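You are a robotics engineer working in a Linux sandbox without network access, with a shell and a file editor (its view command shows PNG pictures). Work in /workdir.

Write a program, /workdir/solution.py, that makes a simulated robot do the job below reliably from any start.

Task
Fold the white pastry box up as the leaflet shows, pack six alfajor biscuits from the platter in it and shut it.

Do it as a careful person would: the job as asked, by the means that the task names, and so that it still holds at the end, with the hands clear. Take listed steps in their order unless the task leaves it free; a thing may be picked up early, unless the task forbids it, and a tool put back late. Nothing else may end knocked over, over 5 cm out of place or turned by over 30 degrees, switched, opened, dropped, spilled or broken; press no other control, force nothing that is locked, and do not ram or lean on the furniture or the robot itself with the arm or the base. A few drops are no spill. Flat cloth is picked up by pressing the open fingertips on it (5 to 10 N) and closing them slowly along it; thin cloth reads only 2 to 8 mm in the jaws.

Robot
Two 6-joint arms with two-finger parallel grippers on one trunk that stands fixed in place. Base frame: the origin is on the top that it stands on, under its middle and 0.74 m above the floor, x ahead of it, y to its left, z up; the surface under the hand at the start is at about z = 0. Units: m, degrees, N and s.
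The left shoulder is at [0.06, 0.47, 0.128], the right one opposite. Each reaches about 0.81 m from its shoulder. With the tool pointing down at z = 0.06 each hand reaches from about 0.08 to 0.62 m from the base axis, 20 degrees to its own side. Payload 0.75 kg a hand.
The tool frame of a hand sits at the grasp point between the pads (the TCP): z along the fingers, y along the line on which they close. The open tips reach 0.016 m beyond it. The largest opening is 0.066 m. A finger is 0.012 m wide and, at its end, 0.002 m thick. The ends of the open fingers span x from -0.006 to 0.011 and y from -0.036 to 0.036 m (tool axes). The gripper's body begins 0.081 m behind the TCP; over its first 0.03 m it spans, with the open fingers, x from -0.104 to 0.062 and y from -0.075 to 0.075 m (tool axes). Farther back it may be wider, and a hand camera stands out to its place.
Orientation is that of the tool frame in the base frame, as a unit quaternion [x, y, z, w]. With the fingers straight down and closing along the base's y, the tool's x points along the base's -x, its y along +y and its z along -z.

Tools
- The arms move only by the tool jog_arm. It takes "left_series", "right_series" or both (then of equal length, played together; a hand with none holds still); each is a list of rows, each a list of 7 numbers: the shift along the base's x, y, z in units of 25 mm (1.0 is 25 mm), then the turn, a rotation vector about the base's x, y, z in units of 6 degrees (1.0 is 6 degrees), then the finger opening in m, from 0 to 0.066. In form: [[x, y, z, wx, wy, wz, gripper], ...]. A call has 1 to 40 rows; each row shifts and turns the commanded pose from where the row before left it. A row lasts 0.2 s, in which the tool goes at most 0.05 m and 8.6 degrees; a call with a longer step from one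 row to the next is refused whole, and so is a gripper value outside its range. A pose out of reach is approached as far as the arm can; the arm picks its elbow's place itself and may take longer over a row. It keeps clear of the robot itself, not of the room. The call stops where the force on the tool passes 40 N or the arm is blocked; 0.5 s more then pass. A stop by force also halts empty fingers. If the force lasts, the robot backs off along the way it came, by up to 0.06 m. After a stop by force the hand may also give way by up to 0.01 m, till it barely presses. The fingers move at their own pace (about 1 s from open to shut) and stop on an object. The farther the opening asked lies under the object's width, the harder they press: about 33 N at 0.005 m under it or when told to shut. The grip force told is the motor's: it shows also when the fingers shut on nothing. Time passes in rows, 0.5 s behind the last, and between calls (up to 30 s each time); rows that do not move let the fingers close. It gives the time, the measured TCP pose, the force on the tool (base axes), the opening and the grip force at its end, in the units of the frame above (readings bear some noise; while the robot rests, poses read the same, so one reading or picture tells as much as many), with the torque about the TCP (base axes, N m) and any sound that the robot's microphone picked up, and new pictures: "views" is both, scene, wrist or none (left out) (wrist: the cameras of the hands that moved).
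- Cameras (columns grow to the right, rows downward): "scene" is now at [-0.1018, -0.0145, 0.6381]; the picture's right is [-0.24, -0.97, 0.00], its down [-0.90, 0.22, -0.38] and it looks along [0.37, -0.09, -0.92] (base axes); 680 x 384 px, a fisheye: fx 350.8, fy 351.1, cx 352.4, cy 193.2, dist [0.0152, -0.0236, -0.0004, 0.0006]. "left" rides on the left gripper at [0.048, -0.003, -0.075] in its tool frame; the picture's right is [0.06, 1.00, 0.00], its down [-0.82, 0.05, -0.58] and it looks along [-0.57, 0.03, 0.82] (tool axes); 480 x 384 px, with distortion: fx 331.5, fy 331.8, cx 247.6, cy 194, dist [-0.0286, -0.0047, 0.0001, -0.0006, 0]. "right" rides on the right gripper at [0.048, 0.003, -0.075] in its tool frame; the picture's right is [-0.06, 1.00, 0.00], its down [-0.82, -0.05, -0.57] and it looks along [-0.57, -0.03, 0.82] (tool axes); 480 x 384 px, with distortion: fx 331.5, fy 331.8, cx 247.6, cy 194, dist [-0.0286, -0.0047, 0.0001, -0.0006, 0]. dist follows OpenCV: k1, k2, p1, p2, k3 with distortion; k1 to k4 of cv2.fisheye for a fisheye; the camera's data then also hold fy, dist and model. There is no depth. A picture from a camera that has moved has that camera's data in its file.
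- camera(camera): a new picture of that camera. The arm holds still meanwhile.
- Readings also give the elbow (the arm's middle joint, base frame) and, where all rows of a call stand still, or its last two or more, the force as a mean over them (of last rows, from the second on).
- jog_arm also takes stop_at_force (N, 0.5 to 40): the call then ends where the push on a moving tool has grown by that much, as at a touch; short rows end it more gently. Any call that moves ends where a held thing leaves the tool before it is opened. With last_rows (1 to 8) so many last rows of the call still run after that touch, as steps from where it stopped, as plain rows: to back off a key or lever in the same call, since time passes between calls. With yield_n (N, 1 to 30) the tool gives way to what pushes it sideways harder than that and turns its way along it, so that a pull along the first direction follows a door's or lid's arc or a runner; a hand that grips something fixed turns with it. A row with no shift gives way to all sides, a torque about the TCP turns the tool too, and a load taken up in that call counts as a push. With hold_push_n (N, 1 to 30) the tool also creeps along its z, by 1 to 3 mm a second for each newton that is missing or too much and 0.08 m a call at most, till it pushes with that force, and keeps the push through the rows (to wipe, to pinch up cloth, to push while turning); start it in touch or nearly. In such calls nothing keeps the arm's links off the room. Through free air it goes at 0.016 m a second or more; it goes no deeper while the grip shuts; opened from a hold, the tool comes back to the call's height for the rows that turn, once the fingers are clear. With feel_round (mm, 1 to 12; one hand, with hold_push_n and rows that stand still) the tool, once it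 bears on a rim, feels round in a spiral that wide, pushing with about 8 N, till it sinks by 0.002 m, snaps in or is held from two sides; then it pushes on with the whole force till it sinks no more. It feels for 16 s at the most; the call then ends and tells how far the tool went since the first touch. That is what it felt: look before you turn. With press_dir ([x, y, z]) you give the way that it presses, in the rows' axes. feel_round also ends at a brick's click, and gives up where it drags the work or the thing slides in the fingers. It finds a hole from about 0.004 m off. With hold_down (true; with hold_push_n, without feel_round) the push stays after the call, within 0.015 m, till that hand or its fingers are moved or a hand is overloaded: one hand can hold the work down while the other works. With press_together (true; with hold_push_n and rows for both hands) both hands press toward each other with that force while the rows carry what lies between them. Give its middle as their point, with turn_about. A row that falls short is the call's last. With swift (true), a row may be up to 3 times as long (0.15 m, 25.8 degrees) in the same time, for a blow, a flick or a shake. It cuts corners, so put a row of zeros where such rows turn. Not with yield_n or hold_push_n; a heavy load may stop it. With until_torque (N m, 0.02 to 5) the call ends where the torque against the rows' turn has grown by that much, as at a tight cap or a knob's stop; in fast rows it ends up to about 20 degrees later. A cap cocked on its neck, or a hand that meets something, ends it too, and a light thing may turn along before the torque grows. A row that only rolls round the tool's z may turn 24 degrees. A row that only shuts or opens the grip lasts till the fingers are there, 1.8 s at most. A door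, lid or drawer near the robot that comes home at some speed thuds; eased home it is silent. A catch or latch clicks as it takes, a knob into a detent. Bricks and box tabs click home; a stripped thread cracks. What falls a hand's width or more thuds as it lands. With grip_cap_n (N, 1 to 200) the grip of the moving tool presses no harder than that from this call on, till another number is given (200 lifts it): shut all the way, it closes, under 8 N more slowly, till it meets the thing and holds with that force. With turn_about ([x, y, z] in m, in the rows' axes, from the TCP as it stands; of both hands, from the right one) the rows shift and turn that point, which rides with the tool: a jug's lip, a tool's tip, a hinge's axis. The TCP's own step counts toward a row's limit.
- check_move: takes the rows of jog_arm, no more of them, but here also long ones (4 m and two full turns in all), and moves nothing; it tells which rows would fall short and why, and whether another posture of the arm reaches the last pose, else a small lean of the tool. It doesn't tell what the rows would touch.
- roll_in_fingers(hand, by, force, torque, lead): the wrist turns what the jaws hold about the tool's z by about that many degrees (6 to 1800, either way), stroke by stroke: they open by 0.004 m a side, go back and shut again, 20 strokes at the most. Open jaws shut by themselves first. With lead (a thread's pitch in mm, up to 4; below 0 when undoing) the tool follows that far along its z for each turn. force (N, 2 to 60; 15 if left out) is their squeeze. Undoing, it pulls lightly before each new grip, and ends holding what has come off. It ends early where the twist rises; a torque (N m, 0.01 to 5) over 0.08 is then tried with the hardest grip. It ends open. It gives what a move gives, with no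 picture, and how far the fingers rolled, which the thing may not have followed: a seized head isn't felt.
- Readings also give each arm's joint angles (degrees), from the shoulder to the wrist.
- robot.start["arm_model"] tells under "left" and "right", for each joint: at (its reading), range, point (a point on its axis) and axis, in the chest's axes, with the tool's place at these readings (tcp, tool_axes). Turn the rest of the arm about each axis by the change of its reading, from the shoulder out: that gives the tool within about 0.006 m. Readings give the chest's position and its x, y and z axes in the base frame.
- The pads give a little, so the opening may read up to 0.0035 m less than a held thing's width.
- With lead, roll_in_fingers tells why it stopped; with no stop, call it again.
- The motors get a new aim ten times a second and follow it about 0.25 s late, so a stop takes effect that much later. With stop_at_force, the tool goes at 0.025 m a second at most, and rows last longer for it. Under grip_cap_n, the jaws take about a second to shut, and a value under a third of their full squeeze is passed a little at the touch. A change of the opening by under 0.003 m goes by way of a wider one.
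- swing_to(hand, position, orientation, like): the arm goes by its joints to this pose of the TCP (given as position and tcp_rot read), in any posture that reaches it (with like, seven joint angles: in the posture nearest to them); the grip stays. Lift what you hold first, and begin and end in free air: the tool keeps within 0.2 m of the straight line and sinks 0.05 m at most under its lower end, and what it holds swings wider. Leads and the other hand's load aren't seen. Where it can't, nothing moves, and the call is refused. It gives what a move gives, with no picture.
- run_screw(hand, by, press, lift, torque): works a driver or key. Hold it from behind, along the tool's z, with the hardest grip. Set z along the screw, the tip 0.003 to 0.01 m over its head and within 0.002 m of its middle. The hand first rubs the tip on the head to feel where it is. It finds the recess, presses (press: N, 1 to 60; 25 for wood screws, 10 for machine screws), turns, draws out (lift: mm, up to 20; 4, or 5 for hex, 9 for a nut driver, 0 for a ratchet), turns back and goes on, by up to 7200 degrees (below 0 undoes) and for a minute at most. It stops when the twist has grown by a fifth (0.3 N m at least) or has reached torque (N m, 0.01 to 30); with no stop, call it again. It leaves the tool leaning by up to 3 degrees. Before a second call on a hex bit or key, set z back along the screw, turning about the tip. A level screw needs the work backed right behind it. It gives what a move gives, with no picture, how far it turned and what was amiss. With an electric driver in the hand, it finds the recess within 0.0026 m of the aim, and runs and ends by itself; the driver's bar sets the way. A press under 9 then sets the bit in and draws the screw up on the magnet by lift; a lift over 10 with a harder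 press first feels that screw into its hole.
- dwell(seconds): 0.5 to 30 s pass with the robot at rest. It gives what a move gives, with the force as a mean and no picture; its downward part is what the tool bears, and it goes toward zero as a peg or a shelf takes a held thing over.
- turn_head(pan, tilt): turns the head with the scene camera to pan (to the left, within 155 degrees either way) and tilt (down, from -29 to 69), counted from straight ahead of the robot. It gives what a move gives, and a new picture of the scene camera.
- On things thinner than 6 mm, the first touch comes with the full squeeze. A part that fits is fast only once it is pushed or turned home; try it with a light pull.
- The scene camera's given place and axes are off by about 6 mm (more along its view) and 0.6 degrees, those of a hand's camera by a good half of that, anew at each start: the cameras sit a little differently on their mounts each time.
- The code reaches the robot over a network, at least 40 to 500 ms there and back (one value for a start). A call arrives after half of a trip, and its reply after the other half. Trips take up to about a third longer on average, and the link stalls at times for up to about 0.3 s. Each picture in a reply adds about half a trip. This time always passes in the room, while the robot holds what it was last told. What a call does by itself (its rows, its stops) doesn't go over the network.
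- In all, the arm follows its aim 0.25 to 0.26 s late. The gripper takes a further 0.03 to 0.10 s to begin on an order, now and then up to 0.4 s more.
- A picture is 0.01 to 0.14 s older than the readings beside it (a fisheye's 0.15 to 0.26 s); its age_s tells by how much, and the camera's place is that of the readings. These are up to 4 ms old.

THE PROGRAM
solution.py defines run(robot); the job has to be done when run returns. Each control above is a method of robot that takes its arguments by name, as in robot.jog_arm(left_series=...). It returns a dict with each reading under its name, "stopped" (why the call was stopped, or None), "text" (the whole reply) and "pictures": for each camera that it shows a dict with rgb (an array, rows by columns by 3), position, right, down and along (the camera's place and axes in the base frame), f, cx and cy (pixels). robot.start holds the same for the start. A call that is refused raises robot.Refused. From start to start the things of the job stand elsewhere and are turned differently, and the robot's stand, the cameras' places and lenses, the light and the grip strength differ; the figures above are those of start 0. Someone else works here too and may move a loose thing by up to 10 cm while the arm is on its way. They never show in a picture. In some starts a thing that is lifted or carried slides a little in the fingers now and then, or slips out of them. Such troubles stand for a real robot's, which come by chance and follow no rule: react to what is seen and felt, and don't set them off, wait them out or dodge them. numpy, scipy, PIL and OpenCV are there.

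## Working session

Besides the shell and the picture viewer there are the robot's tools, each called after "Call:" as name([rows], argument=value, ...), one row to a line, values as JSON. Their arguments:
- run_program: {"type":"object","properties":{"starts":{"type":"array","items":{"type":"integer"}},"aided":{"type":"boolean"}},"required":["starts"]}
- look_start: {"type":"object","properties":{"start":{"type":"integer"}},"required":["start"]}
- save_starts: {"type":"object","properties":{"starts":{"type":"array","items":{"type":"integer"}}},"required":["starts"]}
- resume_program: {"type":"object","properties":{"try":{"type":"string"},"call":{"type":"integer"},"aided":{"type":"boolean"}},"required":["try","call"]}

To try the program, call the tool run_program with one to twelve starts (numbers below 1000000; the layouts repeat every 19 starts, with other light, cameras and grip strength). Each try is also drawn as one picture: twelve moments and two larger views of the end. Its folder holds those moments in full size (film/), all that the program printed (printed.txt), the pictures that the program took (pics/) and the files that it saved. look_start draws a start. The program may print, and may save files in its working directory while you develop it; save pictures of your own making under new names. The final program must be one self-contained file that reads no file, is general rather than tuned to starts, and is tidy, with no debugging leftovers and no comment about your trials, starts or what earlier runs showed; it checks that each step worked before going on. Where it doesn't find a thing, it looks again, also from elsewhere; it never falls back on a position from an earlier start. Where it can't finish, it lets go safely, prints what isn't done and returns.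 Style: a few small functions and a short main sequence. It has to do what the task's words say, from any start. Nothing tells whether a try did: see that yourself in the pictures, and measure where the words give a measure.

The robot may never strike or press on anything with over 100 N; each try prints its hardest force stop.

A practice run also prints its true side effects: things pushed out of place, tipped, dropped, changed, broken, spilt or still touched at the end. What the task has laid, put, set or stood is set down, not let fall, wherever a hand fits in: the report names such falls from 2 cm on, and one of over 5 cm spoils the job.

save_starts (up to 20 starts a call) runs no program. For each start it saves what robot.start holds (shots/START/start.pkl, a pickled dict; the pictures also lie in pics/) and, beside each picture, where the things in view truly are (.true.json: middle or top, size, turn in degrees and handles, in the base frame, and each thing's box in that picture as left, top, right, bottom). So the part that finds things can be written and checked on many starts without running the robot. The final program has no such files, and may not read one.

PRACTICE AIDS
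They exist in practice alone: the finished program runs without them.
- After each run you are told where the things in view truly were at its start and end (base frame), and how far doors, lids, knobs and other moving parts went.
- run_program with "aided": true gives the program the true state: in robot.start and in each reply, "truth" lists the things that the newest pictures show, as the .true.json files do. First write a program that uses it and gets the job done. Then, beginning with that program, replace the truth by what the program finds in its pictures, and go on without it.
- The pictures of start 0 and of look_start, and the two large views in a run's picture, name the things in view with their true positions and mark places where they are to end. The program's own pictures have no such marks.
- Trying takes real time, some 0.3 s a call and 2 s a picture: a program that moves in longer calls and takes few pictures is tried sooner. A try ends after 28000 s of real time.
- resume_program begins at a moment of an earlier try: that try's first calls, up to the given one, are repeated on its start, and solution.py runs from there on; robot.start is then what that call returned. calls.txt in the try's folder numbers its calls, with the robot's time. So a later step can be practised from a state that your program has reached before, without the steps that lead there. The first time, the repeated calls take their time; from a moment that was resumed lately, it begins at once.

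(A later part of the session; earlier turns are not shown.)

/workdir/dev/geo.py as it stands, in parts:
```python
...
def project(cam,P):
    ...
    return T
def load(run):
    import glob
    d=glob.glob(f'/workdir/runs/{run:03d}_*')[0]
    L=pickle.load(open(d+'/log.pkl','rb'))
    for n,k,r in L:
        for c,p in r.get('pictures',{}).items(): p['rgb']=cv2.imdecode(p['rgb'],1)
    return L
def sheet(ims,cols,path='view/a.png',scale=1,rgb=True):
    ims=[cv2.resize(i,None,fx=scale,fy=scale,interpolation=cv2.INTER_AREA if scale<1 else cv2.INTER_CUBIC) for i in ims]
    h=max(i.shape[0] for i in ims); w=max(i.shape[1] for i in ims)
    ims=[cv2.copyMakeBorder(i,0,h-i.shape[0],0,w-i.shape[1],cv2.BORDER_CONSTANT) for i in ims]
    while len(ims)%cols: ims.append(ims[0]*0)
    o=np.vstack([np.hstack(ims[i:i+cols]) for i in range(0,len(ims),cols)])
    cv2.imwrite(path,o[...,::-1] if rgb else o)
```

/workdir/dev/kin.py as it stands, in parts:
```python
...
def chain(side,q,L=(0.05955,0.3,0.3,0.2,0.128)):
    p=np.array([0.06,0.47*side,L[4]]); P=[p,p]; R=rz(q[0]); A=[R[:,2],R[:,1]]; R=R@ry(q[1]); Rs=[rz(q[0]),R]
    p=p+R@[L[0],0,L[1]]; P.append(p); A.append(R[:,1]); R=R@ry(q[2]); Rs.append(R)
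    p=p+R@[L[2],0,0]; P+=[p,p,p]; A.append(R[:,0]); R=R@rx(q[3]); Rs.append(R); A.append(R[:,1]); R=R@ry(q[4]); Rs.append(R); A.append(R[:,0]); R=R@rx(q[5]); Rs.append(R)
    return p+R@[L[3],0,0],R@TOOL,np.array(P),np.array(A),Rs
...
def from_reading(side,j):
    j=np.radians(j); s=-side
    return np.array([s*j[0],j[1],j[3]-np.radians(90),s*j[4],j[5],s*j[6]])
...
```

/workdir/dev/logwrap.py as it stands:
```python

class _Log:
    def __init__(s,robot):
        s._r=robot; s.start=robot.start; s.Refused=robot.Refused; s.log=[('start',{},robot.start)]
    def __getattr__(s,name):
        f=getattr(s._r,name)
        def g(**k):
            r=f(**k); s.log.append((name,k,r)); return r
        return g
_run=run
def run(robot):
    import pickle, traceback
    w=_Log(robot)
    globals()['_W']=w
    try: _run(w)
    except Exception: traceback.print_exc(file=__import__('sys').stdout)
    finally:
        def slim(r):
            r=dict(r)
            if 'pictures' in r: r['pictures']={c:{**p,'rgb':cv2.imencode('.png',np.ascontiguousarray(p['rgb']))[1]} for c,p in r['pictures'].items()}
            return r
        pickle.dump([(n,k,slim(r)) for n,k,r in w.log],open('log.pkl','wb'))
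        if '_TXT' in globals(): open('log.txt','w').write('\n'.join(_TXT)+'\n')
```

```bash
cd /workdir; ls runs; cat > dev/dyn.py <<'E'
import sys; sys.path.insert(0,'dev')
from geo import *; from kin import *
np.set_printoptions(suppress=True,linewidth=200,precision=2)
L=load(int(sys.argv[1]))
for nm,side in ((sys.argv[2],1 if sys.argv[2]=='left' else -1),):
    r=L[0][2]; p=np.array(r[nm+'_position']); R=Rot.from_quat(r[nm+'_tcp_rot']).as_matrix(); q=from_reading(side,r[nm+'_joint angles']); k0=0
    for n,k,r in L[1:32]:
        if n!='jog_arm' or nm+'_series' not in k: continue
        qs=[q]
        for row in k[nm+'_series']:
            p=p+np.array(row[:3])*.025; R=Rot.from_rotvec(np.array(row[3:6])*6,degrees=True).as_matrix()@R; q=ik(side,p,R,q); qs.append(q)
        qm=from_reading(side,r[nm+'_joint angles']); qm=ik(side,np.array(r[nm+'_position']),Rot.from_quat(r[nm+'_tcp_rot']).as_matrix(),qm)
        print((p*1000).round(),((r[nm+'_position']-p)*1000).round(1),'dq',np.degrees(qs[-1]-qs[0]).round(1),'e',np.degrees(qm-q),r[nm+'_wrist_force'],r[nm+'_wrist_torque'],r['stopped'] or '')
E
python3 dev/dyn.py 7 right
```

```text
002_start1
003_start18
004_start18
005_start12
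006_start12
007_start1
007_start12
[ 300. -440.  120.] [ 2.6 -0.   1.5] dq [  7.  -14.3  30.9   0.1 -17.3   7.3] e [-0.04  0.79 -1.   -0.05  0.79 -0.02] [7.2, 0.2, 1.9] [-0.07, 0.19, 0.04] 
[ 300. -440.   60.] [ 0.5 -0.6  7.4] dq [  0.    6.4   7.2  -0.  -13.6   0. ] e [-0.17 -1.42 -0.33  0.02  0.94 -0.18] [1.8, -0.4, 4.6] [-0.06, 0.25, 0.01] 
[ 300. -440.   80.] [-4.2 -1.  -4. ] dq [ 0.  -2.5 -2.2 -0.   4.7  0. ] e [-0.11  0.27  0.65 -0.    0.01 -0.11] [-0.3, 1.0, -6.2] [0.02, -0.3, -0.01] 
[ 300. -440.   60.] [-0.5 -0.5  5.4] dq [ 0.   2.5  2.2  0.  -4.7  0. ] e [-0.12 -1.35  0.07  0.02  0.48 -0.13] [0.6, 1.0, 5.0] [-0.06, 0.27, 0.03] 
[ 300. -470.   60.] [0.1 0.9 4. ] dq [-7.1 -0.4  0.3 -0.   0.  -7.1] e [ 0.12 -0.89 -0.06  0.14  0.38 -0.07] [2.4, 0.0, 2.3] [-0.04, 0.07, 0.0] 
[ 300. -440.   60.] [-2.  -0.8  3.7] dq [ 7.1  0.4 -0.3  0.  -0.   7.1] e [-0.27 -1.21  0.32  0.21  0.41 -0.39] [-1.9, -0.5, 0.5] [0.02, -0.1, -0.04] 
[ 330. -440.   60.] [-4.6  1.2  2.6] dq [-0.8  5.4 -5.7 -0.   0.3 -0.8] e [ 0.23 -1.42  0.94  0.21 -0.01  0.11] [-6.8, 0.0, -2.1] [0.03, -0.28, -0.03] 
[ 300. -440.   60.] [ 0.  -0.6  0.2] dq [ 0.8 -5.4  5.7 -0.  -0.3  0.8] e [-0.28  0.25 -0.29  0.21  0.48 -0.4 ] [9.4, 0.9, -1.5] [-0.01, 0.12, 0.0] 
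[ 300. -440.   63.] [-1.5 -0.8 -1.7] dq [-0.  -0.4 -0.3 -0.   0.7 -0. ] e [-0.29  0.22  0.18  0.2   0.04 -0.4 ] [5.6, -0.6, -4.7] [0.07, -0.26, 0.01] 
[ 300. -440.   66.] [-3.9 -0.5 -2.3] dq [-0.  -0.4 -0.3  0.   0.7  0. ] e [-0.09  0.08  0.46  0.12  0.26 -0.15] [1.9, -0.8, -6.4] [0.07, -0.25, -0.02] 
[ 300. -440.   69.] [-4.3 -0.2 -3.4] dq [-0.  -0.4 -0.3 -0.   0.7 -0. ] e [-0.01  0.22  0.57  0.14  0.12 -0.09] [1.5, -0.2, -6.0] [0.06, -0.29, 0.0] 
[ 300. -440.   72.] [-4.6 -0.3 -3.4] dq [ 0.  -0.4 -0.3  0.   0.7  0. ] e [-0.02  0.08  0.71  0.12  0.01 -0.08] [0.6, -1.3, -7.9] [0.08, -0.29, -0.04] 
[ 300. -440.   75.] [-4.3 -0.2 -4.1] dq [-0.  -0.4 -0.3 -0.   0.7 -0. ] e [-0.01  0.29  0.66  0.13 -0.04 -0.09] [-0.3, 1.7, -6.9] [0.01, -0.28, -0.03] 
[ 300. -440.   78.] [-4.2 -0.2 -3.3] dq [ 0.  -0.4 -0.3  0.   0.7  0. ] e [-0.02  0.2   0.56  0.13  0.15 -0.09] [-0.1, 0.9, -7.5] [0.06, -0.29, -0.05] 
[ 300. -440.   30.] [ 0.2 -0.5  6.2] dq [  0.    6.7   4.7   0.  -11.4  -0. ] e [-0.23 -1.48  0.01  0.18  0.65 -0.35] [1.1, -0.2, 4.7] [-0.05, 0.3, -0.04] 
[ 300. -440.   26.] [ 0.7 -0.4  5.7] dq [ 0.   0.7  0.3  0.  -1.   0. ] e [-0.22 -1.33 -0.03  0.18  0.53 -0.34] [1.2, 0.1, 4.5] [-0.03, 0.29, -0.03] 
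[ 300. -440.   22.] [ 0.5 -0.3  6.2] dq [-0.   0.7  0.3 -0.  -1.  -0. ] e [-0.19 -1.46 -0.01  0.18  0.65 -0.32] [1.5, -0.7, 5.2] [-0.05, 0.28, -0.02] 
[ 300. -440.   18.] [ 0.5 -0.3  6.3] dq [-0.   0.7  0.3  0.  -1.  -0. ] e [-0.19 -1.49 -0.    0.18  0.67 -0.32] [1.4, 0.3, 5.0] [-0.04, 0.29, -0.02] 
[ 300. -440.   14.] [ 0.3 -0.5  5.8] dq [ 0.   0.7  0.3 -0.  -1.   0. ] e [-0.23 -1.46  0.1   0.19  0.54 -0.37] [1.7, -0.7, 5.6] [-0.04, 0.3, -0.02] 
[ 300. -440.   10.] [ 0.4 -0.3  6.2] dq [ 0.   0.7  0.3  0.  -1.  -0. ] e [-0.19 -1.53  0.07  0.19  0.64 -0.33] [1.1, -0.7, 7.3] [-0.06, 0.28, -0.01] 
[ 300. -440.    6.] [ 0.4 -0.3 10.2] dq [-0.   0.7  0.3  0.  -1.  -0. ] e [-0.18 -2.32 -0.12  0.17  1.5  -0.3 ] [-3.7, 0.6, 1.8] [-0.03, -0.3, 0.01] stopped in row 1 (left hand): the force on the tool passed its limit at 43 N (the readings are from after the stop); the commanded pose is now the measured one
[ 300. -440.    2.] [ 0.4 -0.3 14.1] dq [ 0.   0.7  0.2 -0.  -1.   0. ] e [-0.18 -3.05 -0.36  0.17  2.47 -0.42] [-5.5, 0.3, 18.2] [-0.07, 0.43, 0.02] 
[ 300. -440.   -2.] [ 0.5 -0.3 18.2] dq [-0.   0.8  0.2 -0.  -1.  -0. ] e [-0.18 -3.81 -0.63  0.17  3.5  -0.42] [-4.2, 0.4, 1.1] [0.01, -0.3, 0.01] stopped in row 1 (left hand): the force on the tool passed its limit at 46 N (the readings are from after the stop); the commanded pose is now the measured one
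[ 300. -430.   -2.] [-0.6 -1.7 18.6] dq [ 2.3  0.2 -0.3  0.   0.1  2.3] e [-0.44 -4.09 -0.39  0.12  3.53 -0.53] [-5.5, -2.2, 0.8] [0.03, -0.06, -0.03] 
[ 300. -420.   -2.] [-1.3 -3.9 18.2] dq [ 2.3  0.3 -0.4 -0.   0.1  2.3] e [-0.79 -4.18 -0.13 -0.09  3.39 -0.6 ] [-7.9, -4.4, 2.9] [0.01, -0.2, 0.01] 
[ 300. -410.   -2.] [-1.1 -4.3 18.3] dq [ 2.3  0.3 -0.4  0.   0.1  2.3] e [-0.76 -4.09 -0.22 -0.27  3.53 -0.45] [-7.7, -6.5, 3.8] [-0.11, -0.14, 0.03] 
[ 300. -440.   -2.] [ 1.6  4.6 18.3] dq [-6.9 -0.9  1.1 -0.  -0.2 -6.9] e [ 0.54 -3.44 -1.08  0.86  3.75 -0.2 ] [8.2, 3.2, -2.3] [-0.17, -0.09, -0.01] 
[ 310. -440.   -2.] [-2.1  1.  18.7] dq [-0.3  1.5 -2.  -0.   0.4 -0.3] e [ 0.1  -4.19 -0.13  0.33  3.37 -0.03] [-7.6, 0.0, -0.4] [0.04, -0.29, -0.05] 
[ 320. -440.   -2.] [-3.8  0.3 18.4] dq [-0.3  1.5 -2.   0.   0.5 -0.3] e [ 0.03 -4.03 -0.04  0.25  3.59 -0.15] [-11.0, -0.5, 5.9] [0.08, -0.02, -0.04] 
[ 330. -440.   -2.] [-3.   0.2 18.8] dq [-0.2  1.5 -2.  -0.   0.5 -0.2] e [-0.09 -3.93 -0.09  0.4   3.41 -0.26] [-7.6, 0.2, 1.0] [0.01, 0.01, -0.05] 
[ 330. -440.  148.] [ 1.8 -0.1  9. ] dq [ -0.  -17.2 -15.3   0.   32.5  -0. ] e [-0.15 -0.07 -1.72  0.13  1.89 -0.3 ] [1.0, 1.1, -6.5] [0.04, -0.23, -0.02] 
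```

```bash
cd /workdir; sed -i 's/def load(run):/def load(run,start=None):/; s/{run:03d}_\*/{run:03d}_start{"*" if start is None else start}/' dev/geo.py; python3 - <<'E'
import sys; sys.path.insert(0,'dev')
from geo import *
L=load(7,12)
P=[p['rgb'][::-1,::-1] for n,k,r in L[1:] for c,p in r.get('pictures',{}).items() if c!='scene']
sheet([P[i] for i in (0,2,4,1,3,5)],3)
E
```

```text
(no output)
```

View /workdir/view/a.png

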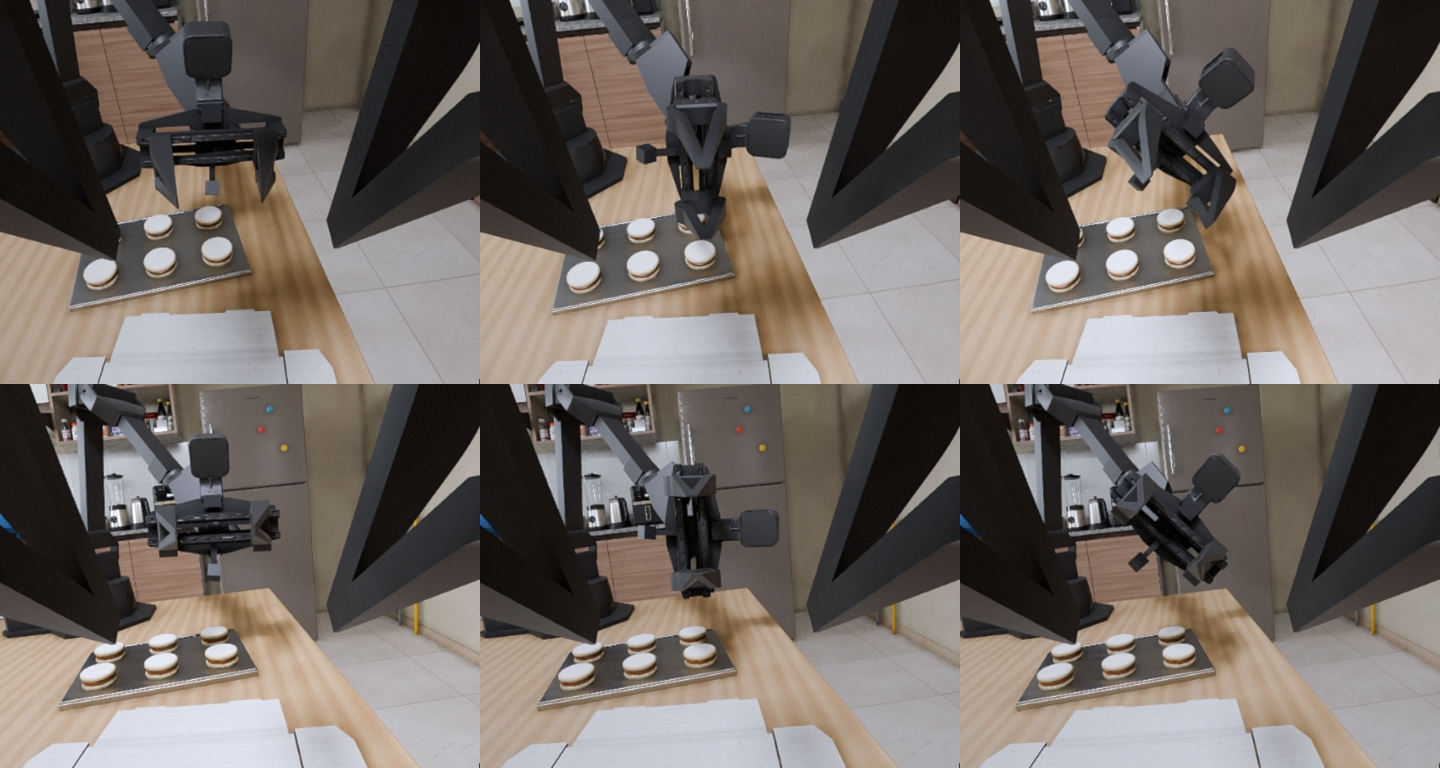

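```bash
cd /workdir; python3 - <<'E'
import sys; sys.path.insert(0,'dev')
from geo import *; from kin import *
L=load(7,12)
D=[r for n,k,r in L[1:] if 'right' in r.get('pictures',{})]
off={'right':np.radians([-0.67,-0.25,0.56,0.89,0.02,2.36]),'left':np.radians([0.24,-0.19,-0.36,-1.17,0.41,-1.66])}
def pose(r,n):
    s=1 if n=='left' else -1; q=from_reading(s,r[n+'_joint angles']); return fk(s,q),fk(s,q+off[n])
ims=[]
def rect(r,o,ex,ey,W,H,own=False):
    p=dict(r['pictures']['right']); (a,A),(b,B)=pose(r,'right')
    p['position']=b+B@(A.T@(p['position']-a)+[.0027,-.0012,-.0024]); M=B@A.T
    for k in('right','down','along'): p[k]=M@p[k]
    t,T=(b,B) if own else pose(r,'left')[1]
    U,V=np.meshgrid(np.arange(*W,.25),np.arange(*H,.25))
    P=(np.array(o)+U[...,None]*np.array(ex)+V[...,None]*np.array(ey))/1000@T.T+t
    uv=project(p,P).astype(np.float32); im=cv2.remap(p['rgb'],uv[...,0],uv[...,1],2); im=(255*(im/255.)**.5).astype(np.uint8)
    for u in range(W[0],W[1],10): cv2.line(im,((u-W[0])*4,0),((u-W[0])*4,2000),(255,0,0) if u==0 else (255,200,0),1)
    for v in range(H[0],H[1],10): cv2.line(im,(0,(v-H[0])*4),(2000,(v-H[0])*4),(255,0,0) if v==0 else (255,200,0),1)
    return im
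ims.append(rect(D[0],(0,0,0),(0,1,0),(0,0,1),(-80,80),(-120,30)))
ims.append(rect(D[0],(0,-33,0),(1,0,0),(0,0,1),(-40,40),(-120,30),True))
ims.append(rect(D[0],(0,33,0),(1,0,0),(0,0,1),(-40,40),(-120,30),True))
a=np.hstack(ims)
b=np.hstack([rect(D[1],(0,0,-80),(1,0,0),(0,1,0),(-110,70),(-80,80)),rect(D[2],(0,0,0),(1,0,0),(0,0,1),(-80,60),(-130,30))])
sheet([a,b],1,scale=.9)
E
```

```text
(no output)
```

View /workdir/view/a.png

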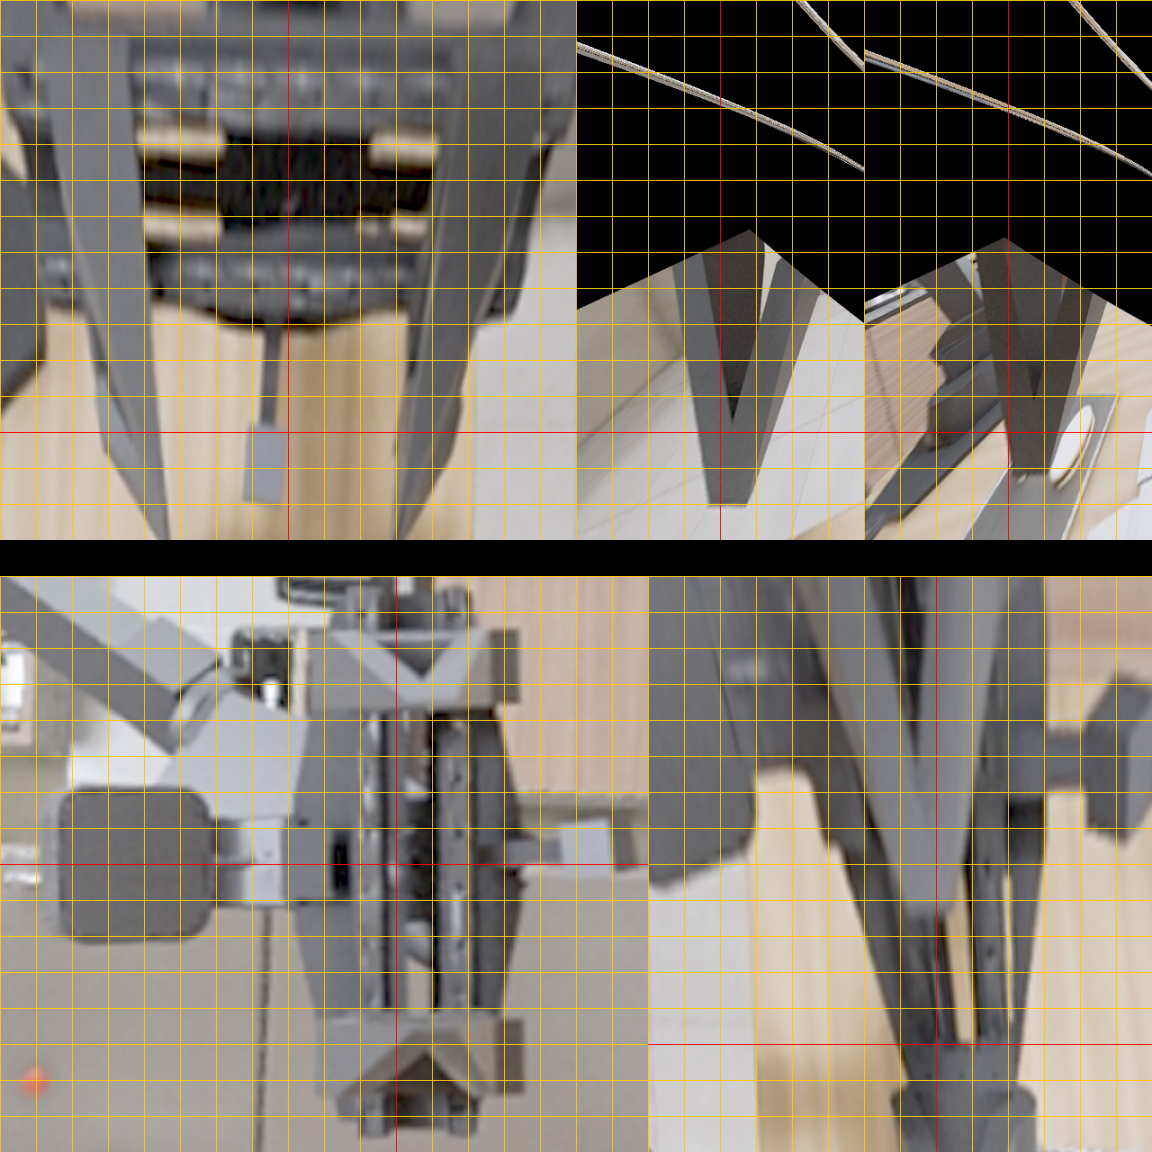

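```bash
cd /workdir; cat > dev/dyn2.py <<'E'
import sys; sys.path.insert(0,'dev')
from geo import *; from kin import *
from scipy.optimize import least_squares
np.set_printoptions(suppress=True,linewidth=200,precision=2)
def grav(side,q):
    p,R,P,A,Rs=chain(side,q)
    pts=[P[1]+Rs[1]@[0.02,0,0.2],P[2]+Rs[2]@[0.16,0,0],p+R@[-0.012,0,-0.125]]; m=[0.8,0.65,0.9]; last=[1,2,5]
    t=np.zeros(6)
    for c,mm,l in zip(pts,m,last):
        for j in range(l+1): t[j]+=A[j]@np.cross(c-P[j],[0,0,-9.81*mm])
    return t
def readq(side,nm,r): return ik(side,np.array(r[nm+'_position']),Rot.from_quat(r[nm+'_tcp_rot']).as_matrix(),from_reading(side,r[nm+'_joint angles']))
def seq(L,nm,stop):
    side=1 if nm=='left' else -1
    r=L[0][2]; p=np.array(r[nm+'_position']); R=Rot.from_quat(r[nm+'_tcp_rot']).as_matrix(); q=readq(side,nm,r); q0=q; out=[]; t=0
    for n,k,r in L[1:stop]:
        if n!='jog_arm' or nm+'_series' not in k: continue
        qs=[q]
        for row in k[nm+'_series']:
            p=p+np.array(row[:3])*.025; R=Rot.from_rotvec(np.array(row[3:6])*6,degrees=True).as_matrix()@R; q=ik(side,p,R,q); qs.append(q)
        qm=readq(side,nm,r)
        out.append(dict(dq=np.degrees(np.diff(qs,axis=0)),e=np.degrees(qm-q),g=grav(side,qm),Ji=np.linalg.inv(jac(side,qm)),J=jac(side,qm)))
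    return dict(out=out,g0=grav(side,q0),J0=jac(side,q0))
if __name__=='__main__':
    S=[seq(load(6),'right',None)]+[seq(load(7,s),nm,19) for s in (12,1) for nm in ('left','right')]
    def res(x,cart=False):
        d,c,lag,dec,dl=x[:6],x[6:12],x[12:18],x[18:24],x[24:30]; o=[]
        for i,s in enumerate(S):
            off=s['J0']@np.radians(-c*s['g0']+x[30+6*i:][:6]); h=np.zeros(6)
            for a in s['out']:
                D=d+dl*abs(a['g'])
                for dq in a['dq']: h=np.clip(h-dq,-D,D)
                h=h*dec
                e=a['e']-(h-lag*a['dq'][-1]+c*a['g']+np.degrees(a['Ji']@off))
                o.append(a['J'][:3]@np.radians(e)*1000 if cart else e)
        return np.array(o)
    x0=np.r_[.3,.8,.5,.3,.3,.3,np.zeros(6),np.zeros(6),np.ones(6)*.9,np.zeros(6),np.zeros(6*len(S))]
    r=least_squares(lambda x:np.r_[res(x).ravel(),(x-x0)*.1,x[30:]*.3],x0,loss='soft_l1',f_scale=.1); x=r.x
    for n,v in zip('d c lag dec dl'.split(),x[:30].reshape(5,6)): print(n,np.array2string(v,precision=3))
    print(x[30:].reshape(-1,6)); print(res(x).std(0),res(x,True).std(0)); print(res(x,True)[49:][-18:].T.round(1))
E
python3 dev/dyn2.py
```

```text
d [0.34  0.867 0.417 0.008 0.17  0.71 ]
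c [-0.     0.099  0.093 -1.283 -1.135  3.49 ]
lag [0.015 0.036 0.053 0.134 0.083 0.002]
dec [0.621 0.898 0.87  1.452 1.343 0.244]
dl [ 0.     0.003  0.013 -0.998  0.07  -0.286]
[[-0.15  0.25 -0.17  0.33  0.87 -0.13]
 [ 0.14  0.09  0.18  0.    0.16  0.04]
 [-0.08 -0.02  0.1   0.08  0.3  -0.12]
 [ 0.11 -0.02  0.19 -0.1   0.04  0.11]
 [-0.08  0.01  0.12  0.18  0.1  -0.12]]
[0.16 0.17 0.16 0.25 0.19 0.21] [0.86 0.55 0.79]
[[ 2.3  0.2  0.1 -0.9  0.  -0.2 -0.8  0.8  0.1 -0.5  0.3 -0.1  0.2  0.2 -0.5 -0.2 -0.5 -0.5]
 [ 0.8 -0.3 -0.3 -0.5 -0.2  0.2  0.4  0.2 -0.2  0.1  0.4  0.2  0.3  0.2 -0.8 -0.7 -0.6 -0.6]
 [ 0.8  0.7  0.1 -1.1 -0.6 -0.6 -0.3  0.5  0.1  0.7  0.5  0.5 -0.2  0.7 -0.4 -0.7 -0.2 -0.1]]
```

```bash
cd /workdir; python3 - <<'E'
import sys; sys.path.insert(0,'dev')
from geo import *
ims=[]
for s,c in ((0,'left'),(3,'right'),(6,'left'),(13,'right')):
    p=pickle.load(open(f'shots/{s}/start.pkl','rb'))['pictures'][c]; im=(255*(p['rgb']/255.)**.6).astype(np.uint8)
    ims.append(np.hstack([im[90:230,70:180],im[90:230,340:450]]))
sheet(ims,2,scale=3)
for s in range(0,19,3):
    d=pickle.load(open(f'shots/{s}/start.pkl','rb'))
    print([(p['f'],p['cx'],p['cy'],p['dist'][:2].tolist()) for p in d['pictures'].values()])
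E
```

```text
[(350.8, 352.4, 193.2, [0.0152, -0.0236]), (331.5, 247.6, 194.0, [-0.0286, -0.0047]), (331.5, 247.6, 194.0, [-0.0286, -0.0047])]
[(350.8, 352.4, 193.2, [0.0152, -0.0236]), (331.5, 247.6, 194.0, [-0.0286, -0.0047]), (331.5, 247.6, 194.0, [-0.0286, -0.0047])]
[(350.8, 352.4, 193.2, [0.0152, -0.0236]), (331.5, 247.6, 194.0, [-0.0286, -0.0047]), (331.5, 247.6, 194.0, [-0.0286, -0.0047])]
[(350.8, 352.4, 193.2, [0.0152, -0.0236]), (331.5, 247.6, 194.0, [-0.0286, -0.0047]), (331.5, 247.6, 194.0, [-0.0286, -0.0047])]
[(350.8, 352.4, 193.2, [0.0152, -0.0236]), (331.5, 247.6, 194.0, [-0.0286, -0.0047]), (331.5, 247.6, 194.0, [-0.0286, -0.0047])]
[(350.8, 352.4, 193.2, [0.0152, -0.0236]), (331.5, 247.6, 194.0, [-0.0286, -0.0047]), (331.5, 247.6, 194.0, [-0.0286, -0.0047])]
[(350.8, 352.4, 193.2, [0.0152, -0.0236]), (331.5, 247.6, 194.0, [-0.0286, -0.0047]), (331.5, 247.6, 194.0, [-0.0286, -0.0047])]
```

View /workdir/view/a.png

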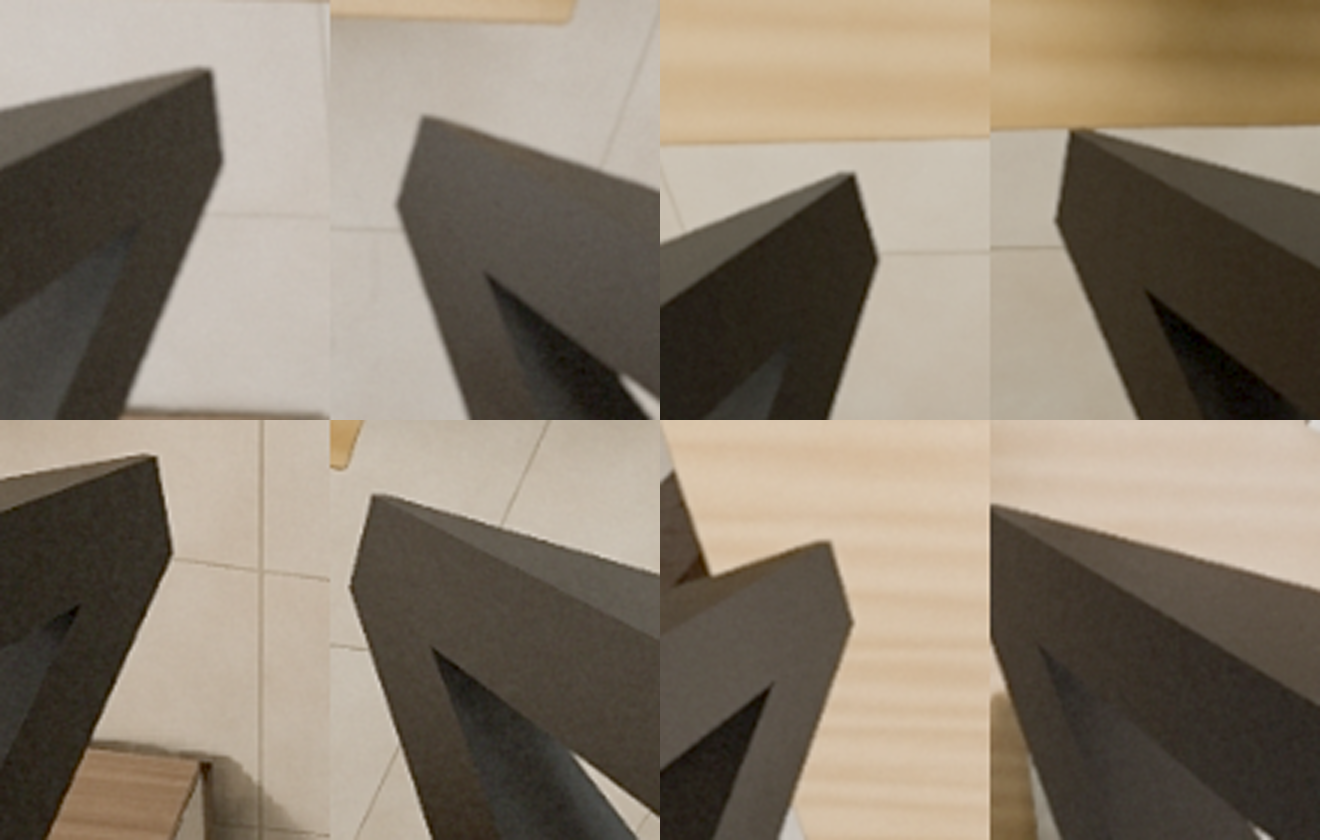

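```bash
cd /workdir; cat > dev/fing.py <<'E'
import sys; sys.path.insert(0,'dev')
from geo import *; from kin import *
from scipy.optimize import least_squares
np.set_printoptions(suppress=True,linewidth=200,precision=2)
def corners(rgb):
    g=cv2.resize(cv2.GaussianBlur(rgb.astype(np.float32).mean(2),(0,0),.6),None,fx=4,fy=4,interpolation=cv2.INTER_CUBIC)
    out=[]
    for s,x0 in ((1,70),(-1,320)):
        w=g[80*4:240*4,x0*4:(x0+130)*4]; t=(np.percentile(w,15)+np.percentile(w,75))/2
        n,lab,st,_=cv2.connectedComponentsWithStats((w<t).astype(np.uint8)); k=1+st[1:,4].argmax()
        c=max(cv2.findContours((lab==k).astype(np.uint8),0,1)[0],key=len)[:,0].astype(float); c=(c+.5)/4-.5+[x0,80]
        a=c[(c@[s*.7,-1]).argmax()]; b=c[(c@[s,.12]).argmax()]
        da=np.linalg.norm(c-a,axis=1); db=np.linalg.norm(c-b,axis=1); l=np.linalg.norm(a-b)
        def line(m):
            q=c[m]; u=np.linalg.svd(q-q.mean(0))[2][1]; return np.r_[u,-u@q.mean(0)]
        l0=line((da>8)&(da<40)&((c-a)@[s,0]<-7)&(c[:,1]<a[1]+22)); l1=line((da>4)&(db>4)&(da+db<l+2)); l2=line((db>5)&(db<45)&(c[:,1]>b[1]+3)&(abs(c[:,0]-b[0])<.7*(c[:,1]-b[1])))
        for m in (l0,l2): v=np.cross(m,l1); out.append(v[:2]/v[2])
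    return np.array(out)
if __name__=='__main__':
    D=[]
    for s in range(19):
        d=pickle.load(open(f'shots/{s}/start.pkl','rb'))
        for n in ('left','right'):
            p=dict(d['pictures'][n]); sg=1 if n=='left' else -1
            p.update(position=np.array([.048,-.003*sg,-.0745]),right=np.array([.0595*sg,.9982,0]),along=np.array([-.5735,.0342*sg,.8185])); p['down']=np.cross(p['along'],p['right'])
            try: c=corners(p['rgb'])
            except Exception as e: print(s,n,'fail'); continue
            if 24<np.linalg.norm(c[0]-c[1])<36 and 24<np.linalg.norm(c[2]-c[3])<36: D.append((s,n,p,c))
    def pts(x): return np.array([[x[1],-x[3],x[2]],[x[0],-33,x[2]],[x[1],x[3],x[2]],[x[0],33,x[2]]])/1000
    def cam(p,y):
        q=dict(p); q['position']=p['position']+y[:3]/1000; R=Rot.from_rotvec(y[3:6],degrees=True).as_matrix()
        for k in('right','down','along'): q[k]=R@p[k]
        return q
    def res(x): return np.concatenate([np.r_[(project(cam(p,x[4+6*i:][:6]),pts(x))-c).ravel()/.3,x[4+6*i:][:6]/[2,2,2,.25,.25,.25]] for i,(s,n,p,c) in enumerate(D)])
    r=least_squares(res,np.r_[-4,8,16,33,np.zeros(6*len(D))],loss='soft_l1'); print(len(D),r.x[:4]); Y=r.x[4:].reshape(-1,6)
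    print(Y.std(0),r.fun.reshape(len(D),-1)[:,:8].std(0)*.3)
    for (s,n,p,c),y in zip(D,Y):
        if s in(0,1,12): print(s,n,y,c.ravel())
E
python3 dev/fing.py; python3 - <<'E'
import sys; sys.path.insert(0,'dev')
from geo import *; from kin import *
C={'left':[],'right':[]}
for s in range(19):
    d=pickle.load(open(f'shots/{s}/start.pkl','rb'))
    for n in C:
        p=d['pictures'][n]; m=d['arm_model'][n]; R=np.array(m['tool_axes']).T; t=np.array(m['tcp'])+d['chest position']
        C[n].append(np.r_[(p['position']-t)@R*1000,p['right']@R,p['along']@R])
np.set_printoptions(suppress=True,linewidth=200,precision=4)
for n in C: print(np.mean(C[n],0),np.std(C[n],0))
E
```

```text
5 [-2.94  7.27 19.45 33.06]
[2.69 1.01 2.21 0.08 0.06 0.12] [0.11 0.16 0.15 0.13 0.28 0.16 0.29 0.4 ]
1 left [-1.88  1.48  4.49  0.06  0.08 -0.07] [129.69 120.18 134.48 152.03 356.98 133.02 349.83 164.53]
[ 47.9944  -2.9956 -73.8871   0.0596   0.9982  -0.0004  -0.5739   0.0345   0.8182] [0.5307 0.3969 0.1898 0.0009 0.0001 0.0008 0.0007 0.001  0.0005]
[ 47.9508   3.0037 -74.0304  -0.06     0.9982  -0.0004  -0.5739  -0.0342   0.8182] [0.7246 0.4874 0.3076 0.0009 0.0001 0.0008 0.0007 0.001  0.0005]/workdir/dev/fing.py:15: RuntimeWarning: Mean of empty slice.
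  q=c[m]; u=np.linalg.svd(q-q.mean(0))[2][1]; return np.r_[u,-u@q.mean(0)]
numpy/_core/_methods.py:136: RuntimeWarning: invalid value encountered in divide
  ret = um.true_divide(
```

```bash
cd /workdir; python3 - <<'E' 2>&1 | grep -v -i warn | head -14
import sys; sys.path.insert(0,'dev')
from fing import *
for s in range(4):
    d=pickle.load(open(f'shots/{s}/start.pkl','rb'))
    for n in ('left','right'): print(s,n,corners(d['pictures'][n]['rgb']).ravel())
E
```

```text
  q=c[m]; u=np.linalg.svd(q-q.mean(0))[2][1]; return np.r_[u,-u@q.mean(0)]
  ret = um.true_divide(
0 left [135.12 112.49    nan    nan 370.65 127.13 361.35 158.07]
0 right [140.48 120.32 148.76 152.9  393.94  92.07 381.5   96.8 ]
1 left [129.69 120.18 134.48 152.03 356.98 133.02 349.83 164.53]
1 right [120.45 127.15 129.55 157.57 351.96 112.48    nan    nan]
2 left [124.27 114.79    nan    nan 352.99 127.87 345.37 157.34]
2 right [142.54 137.61    nan    nan 360.25 123.81    nan    nan]
3 left [106.77 108.01    nan    nan 361.85 120.09 352.98 153.83]
3 right [128.13 148.25    nan    nan 366.34 131.4  361.4  163.88]
```

```bash
cd /workdir; sed -i 's/w=g\[80\*4:240\*4/w=g[80*4:200*4/; s/np.percentile(w,15)+np.percentile(w,75)/np.percentile(w,12)+np.percentile(w,60)/' dev/fing.py; python3 dev/fing.py 2>&1 | grep -v -i -e warn -e svd -e divide
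```

```text
25 [-1.08  9.28 17.79 33.08]
[3.44 1.83 3.2  0.15 0.07 0.35] [0.22 0.36 0.47 2.09 0.16 0.72 0.34 1.75]
0 left [-2.28 -1.77  2.85  0.3   0.01 -0.62] [140.17 111.45 144.04 144.09 370.63 127.13 361.05 159.16]
1 right [-2.04  3.23  2.35 -0.18 -0.01  0.38] [120.44 127.15 129.69 158.04 349.24 112.21 345.88 144.94]
12 left [ 1.85 -1.87 -0.23  0.2   0.02 -0.32] [144.94 121.6  148.78 152.17 364.77 134.9  355.06 168.87]
12 right [ 2.16 -2.35 -0.47 -0.05  0.03  0.2 ] [144.91 134.15 153.69 168.94 364.6  121.8  359.75 152.48]
```

```bash
cd /workdir; cat > dev/core.py <<'E'
import numpy as np, cv2, time
from scipy.spatial.transform import Rotation as Rot
_TXT=[]
def say(*a): _TXT.append(' '.join(str(x) for x in a))
np.set_printoptions(suppress=True,linewidth=250,precision=1)
def unit(v):
    v=np.asarray(v,float); return v/np.linalg.norm(v)
def rx(a): c,s=np.cos(a),np.sin(a); return np.array([[1,0,0],[0,c,-s],[0,s,c]])
def ry(a): c,s=np.cos(a),np.sin(a); return np.array([[c,0,s],[0,1,0],[-s,0,c]])
def rz(a): c,s=np.cos(a),np.sin(a); return np.array([[c,-s,0],[s,c,0],[0,0,1]])
def frame(z,y):
    z=unit(z); y=np.asarray(y,float); y=unit(y-z*(y@z)); return np.column_stack([np.cross(y,z),y,z])
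def rotvec(R): return Rot.from_matrix(R).as_rotvec()
def turn(v): return Rot.from_rotvec(v).as_matrix()
TOOL=np.array([[0,0,1.],[0,1,0],[-1,0,0]])
def chain(side,q):
    "mm"
    s=np.array([60,470.*side,128]); R0=rz(q[0]); R1=R0@ry(q[1]); R2=R1@ry(q[2]); R3=R2@rx(q[3]); R4=R3@ry(q[4]); R5=R4@rx(q[5])
    e=s+R1@[59.55,0,300]; w=e+R2[:,0]*300
    return w+R5[:,0]*200,R5@TOOL,np.array([s,s,e,w,w,w]),np.array([R0[:,2],R0[:,1],R0[:,1],R2[:,0],R3[:,1],R4[:,0]])
def fk(side,q): return chain(side,q)[:2]
def jac(side,q):
    p,R,P,A=chain(side,q); return np.vstack([np.cross(A,p-P).T,A.T])
def ik(side,p,R,near):
    w=p-200*R[:,2]-[60,470*side,128]; q0=np.arctan2(w[1],w[0]); r=np.hypot(w[0],w[1]); d=np.hypot(r,w[2]); U=np.hypot(59.55,300)
    if d>U+300-4: raise ValueError(f'out of reach {p} {d}')
    q1=np.arctan2(r,w[2])-np.arccos((U*U+d*d-300**2)/(2*U*d))-np.arctan2(59.55,300)
    q2=np.pi/2-np.arccos((U*U+300**2-d*d)/(2*U*300))+np.arctan2(59.55,300)
    M=(rz(q0)@ry(q1+q2)).T@R@TOOL.T
    q=np.array([q0,q1,q2,np.arctan2(M[1,0],-M[2,0]),np.arccos(np.clip(M[0,0],-1,1)),np.arctan2(M[0,1],M[0,2])])
    return q
def sag(side,q):
    p,R,P,A=chain(side,q); t=np.zeros(6)
    for c,m,last in ((P[1]+(P[2]-P[1])*.65,.8,1),(P[2]+(P[3]-P[2])*.53,.65,2),(p+R@[-12,0,-125],.9,5)):
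        t[:last+1]+=(A*np.cross(c-P,[0,0,-9.81e-3*m])).sum(1)[:last+1]
    return np.radians(t*[0,.099,.093,0,0,0])
FRICTION=np.radians([.22,.8,.45,.15,.3,.17])
TIP=np.array([4,0,16.])
class Arm:
    def __init__(s,robot,name):
        s.name=name; s.side=1 if name=='left' else -1; s.off=np.zeros(6); s.g=66.
        s.read(robot.start); s.anchor(); s.cmd=s.qm-sag(s.side,s.qm); s.cmd_pose=fk(s.side,s.cmd)
    def read(s,r):
        n=s.name; s.qm=ik(s.side,np.array(r[n+'_position'])*1000,Rot.from_quat(r[n+'_tcp_rot']).as_matrix(),None)
        s.force=np.array(r[n+'_wrist_force']); s.width=r[n+'_grip_width']*1000
    def anchor(s):
        s.q=s.qm+s.off; s.cmd=s.qm.copy(); s.cmd_pose=fk(s.side,s.cmd); s.h=np.zeros(6); s.bias=np.zeros(6)
    def pose(s,true=False):
        p,R=fk(s.side,s.qm+s.off if true else s.q); return p+R@TIP,R
    def rows(s,path):
        out=[]
        for p,R,g in path:
            q=ik(s.side,p-R@TIP,R,s.q); s.h=np.clip(s.h-8*(q-s.q),-FRICTION,FRICTION); s.q=q; s.g=g
            s.cmd=q-s.off-s.h-sag(s.side,q)-s.bias; a,A=fk(s.side,s.cmd)
            out.append([*((a-s.cmd_pose[0])/25).tolist(),*(np.degrees(rotvec(A@s.cmd_pose[1].T))/6).tolist(),g/1000]); s.cmd_pose=a,A
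        return out
    def line(s,*wps,v=25,w=5.5):
        "waypoints: (p,R,g[,rows]) of the fingertips' middle"
        p0,R0=s.pose(); g0=s.g; path=[]
        for wp in wps:
            p,R,g=[b if a is None else a for a,b in zip(wp[:3],(p0,R0,g0))]; p=np.asarray(p,float)
            rv=rotvec(R@R0.T); n=max(wp[3] if len(wp)>3 else 1,int(np.ceil(np.linalg.norm(p-p0)/v)),int(np.ceil(np.degrees(np.linalg.norm(rv))/w)))
            path+=[(p0+(p-p0)*t,turn(rv*t)@R0,g0+(g-g0)*t) for t in np.arange(1,n+1)/n]; p0,R0,g0=p,R,g
        return path
class Rig:
    def __init__(s,robot):
        s.robot=robot; s.L=Arm(robot,'left'); s.R=Arm(robot,'right'); s.last=robot.start
    def play(s,paths,learn=(),tag='',**k):
        n=max(len(p) for p in paths.values()); paths={a:p+[p[-1]]*(n-len(p)) for a,p in paths.items()}
        for i in range(0,n,40):
            r=s.robot.jog_arm(**{a.name+'_series':a.rows(p[i:i+40]) for a,p in paths.items()},**(k if i+40>=n else {x:y for x,y in k.items() if x!='views'}))
            s.last=r
            for a in (s.L,s.R): a.read(r)
            if r['stopped']:
                for a in paths: a.anchor()
                break
        for a in paths:
            p,R=a.pose(); t,T=a.pose(True)
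            say(f"{len(_W.log)-1} t{r['time']} {tag} {a.name[0]}",p.round(),'err',t-p,np.degrees(rotvec(T@R.T)),'F',a.force,'g',round(a.width,1),r['stopped'] or '',r.get('sound',''),r.get('sounds',''))
            if a in learn and not r['stopped']: a.bias+=.8*(a.qm+a.off-a.q)
        return r
    def go(s,a,*wps,v=25,w=5.5,free=True,**k): return s.play({a:a.line(*wps,v=v,w=w)},learn=(a,) if free else (),**k)
    def state(s,tag='',cam='scene'):
        r=s.robot.camera(camera=cam) if cam else s.last
        o=[]
        for x in r.get('truth',[]):
            if 'now' in x and abs(x['now'])>.4: o.append(f"{x['name'][17:]}={x['now']}")
            if x['name']=='white pastry box': o.append(f"box {x['centre']} {x['yaw']} tilt {x['tilt']}")
        say('   STATE',tag,'; '.join(o))
E
python3 - <<'E'
import sys; sys.path.insert(0,'dev')
import core,kin,numpy as np
for q in ([.3,.2,.4,.3,1.2,-.5],[1.3,-.4,.8,-.9,.6,2]):
    p,R=core.fk(1,np.array(q)); print(np.round(core.ik(1,p,R,None)-q,6),p-kin.fk(1,q)[0]*1000)
E
cat > dev/e1.py <<'E'
def run(robot):
    G=Rig(robot); L,R=G.L,G.R
    R.off=np.radians([-0.67,-0.25,0.56,0.89,0.02,2.36]); L.off=np.radians([0.24,-0.19,-0.36,-1.17,0.41,-1.66])
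    for a in (L,R): a.q=a.qm+a.off
    B=rz(np.radians(174)); c=np.array([250,-77,0.]); W=lambda *p:c+B@np.array(p,float)
    robot.turn_head(pan=-10,tilt=62)
    sn=lambda a:np.sin(np.radians(a)); cs=lambda a:np.cos(np.radians(a))
    H=B@frame([0,sn(40),-cs(40)],[-1,0,0])
    if H[2,0]>0: H=H@np.diag([-1,-1,1])
    T=B@frame([sn(25),0,-cs(25)],[1,0,0])
    if T[1,0]<0: T=T@np.diag([-1,-1,1])
    inw=T[:,1]*np.sign(T[:,1]@B[:,0])
    F=lambda x,z,g=66:W(x,0,z)+inw*g/2
    G.play({L:L.line((W(30,-60,120),H,20)),R:R.line((F(-152,80),T,66))},learn=(L,R),views='wrist')
    G.play({L:L.line((W(30,-20,20),H,0)),R:R.line((F(-152,15),T,66))},learn=(L,R))
    G.play({L:L.line((W(30,-20,10),H,0,2)),R:R.line((F(-152,7),T,66,2))},learn=(L,R))
    G.play({L:L.line((W(30,-20,4),H,0,2)),R:R.line((F(-152,3),T,66,2))},learn=(L,R))
    G.play({L:L.line((W(30,-20,-1),H,0,2)),R:R.line((F(-152,0),T,66,2))})
    G.go(R,(F(-144,0),T,66,3),free=False,tag='slide')
    G.go(R,(F(-139,0),T,66,3),free=False,tag='touch')
    G.go(R,(F(-135,0),T,66,3),free=False,tag='push'); G.state(cam=None)
    G.go(R,(F(-134,8),T,66,3),free=False,tag='lift'); G.state(cam=None)
    G.go(R,(F(-131,16),T,66,3),free=False,tag='lift'); G.state()
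    G.go(R,(F(-120,20),T,66,3),free=False,tag='in'); G.state(cam=None)
    G.go(R,(F(-112,22),T,66,3),free=False,tag='in'); G.state()
    G.go(R,(F(-150,22),T,66,3),tag='out'); G.state(cam=None)
    G.go(R,(F(-150,80),T,66),(F(-160,80,0),T,0,4),(F(-150,10,0),T,0))
    G.state(cam=None)
    for a in (60,90,110,130,150,170):
        P=lambda a:F(-89-35*cs(a)-3.5*sn(a),1.5+35*sn(a)-3.5*cs(a),0)
        G.go(R,*[(P(b),T,0) for b in np.linspace(25,a,int(a/9))],free=False,tag=f'fold {a}'); G.state('held',cam=None)
        G.go(R,*[(P(b),T,0) for b in np.linspace(a,25,int(a/14))],free=False); G.state('let go',cam='scene' if a in (90,150) else None)
    robot.dwell(seconds=10); G.state('later')
E
cat dev/core.py dev/e1.py dev/logwrap.py > solution.py
cat > dev/show.sh <<'E'
d=$(ls -dt /workdir/runs/* | head -1); echo $d; cut -c1-${1:-230} $d/log.txt
E
```

```text
[-0.  0. -0. -0.  0.  0.] [0. 0. 0.]
[ 0.  0. -0.  0.  0. -0.] [-0.  0. -0.]
```

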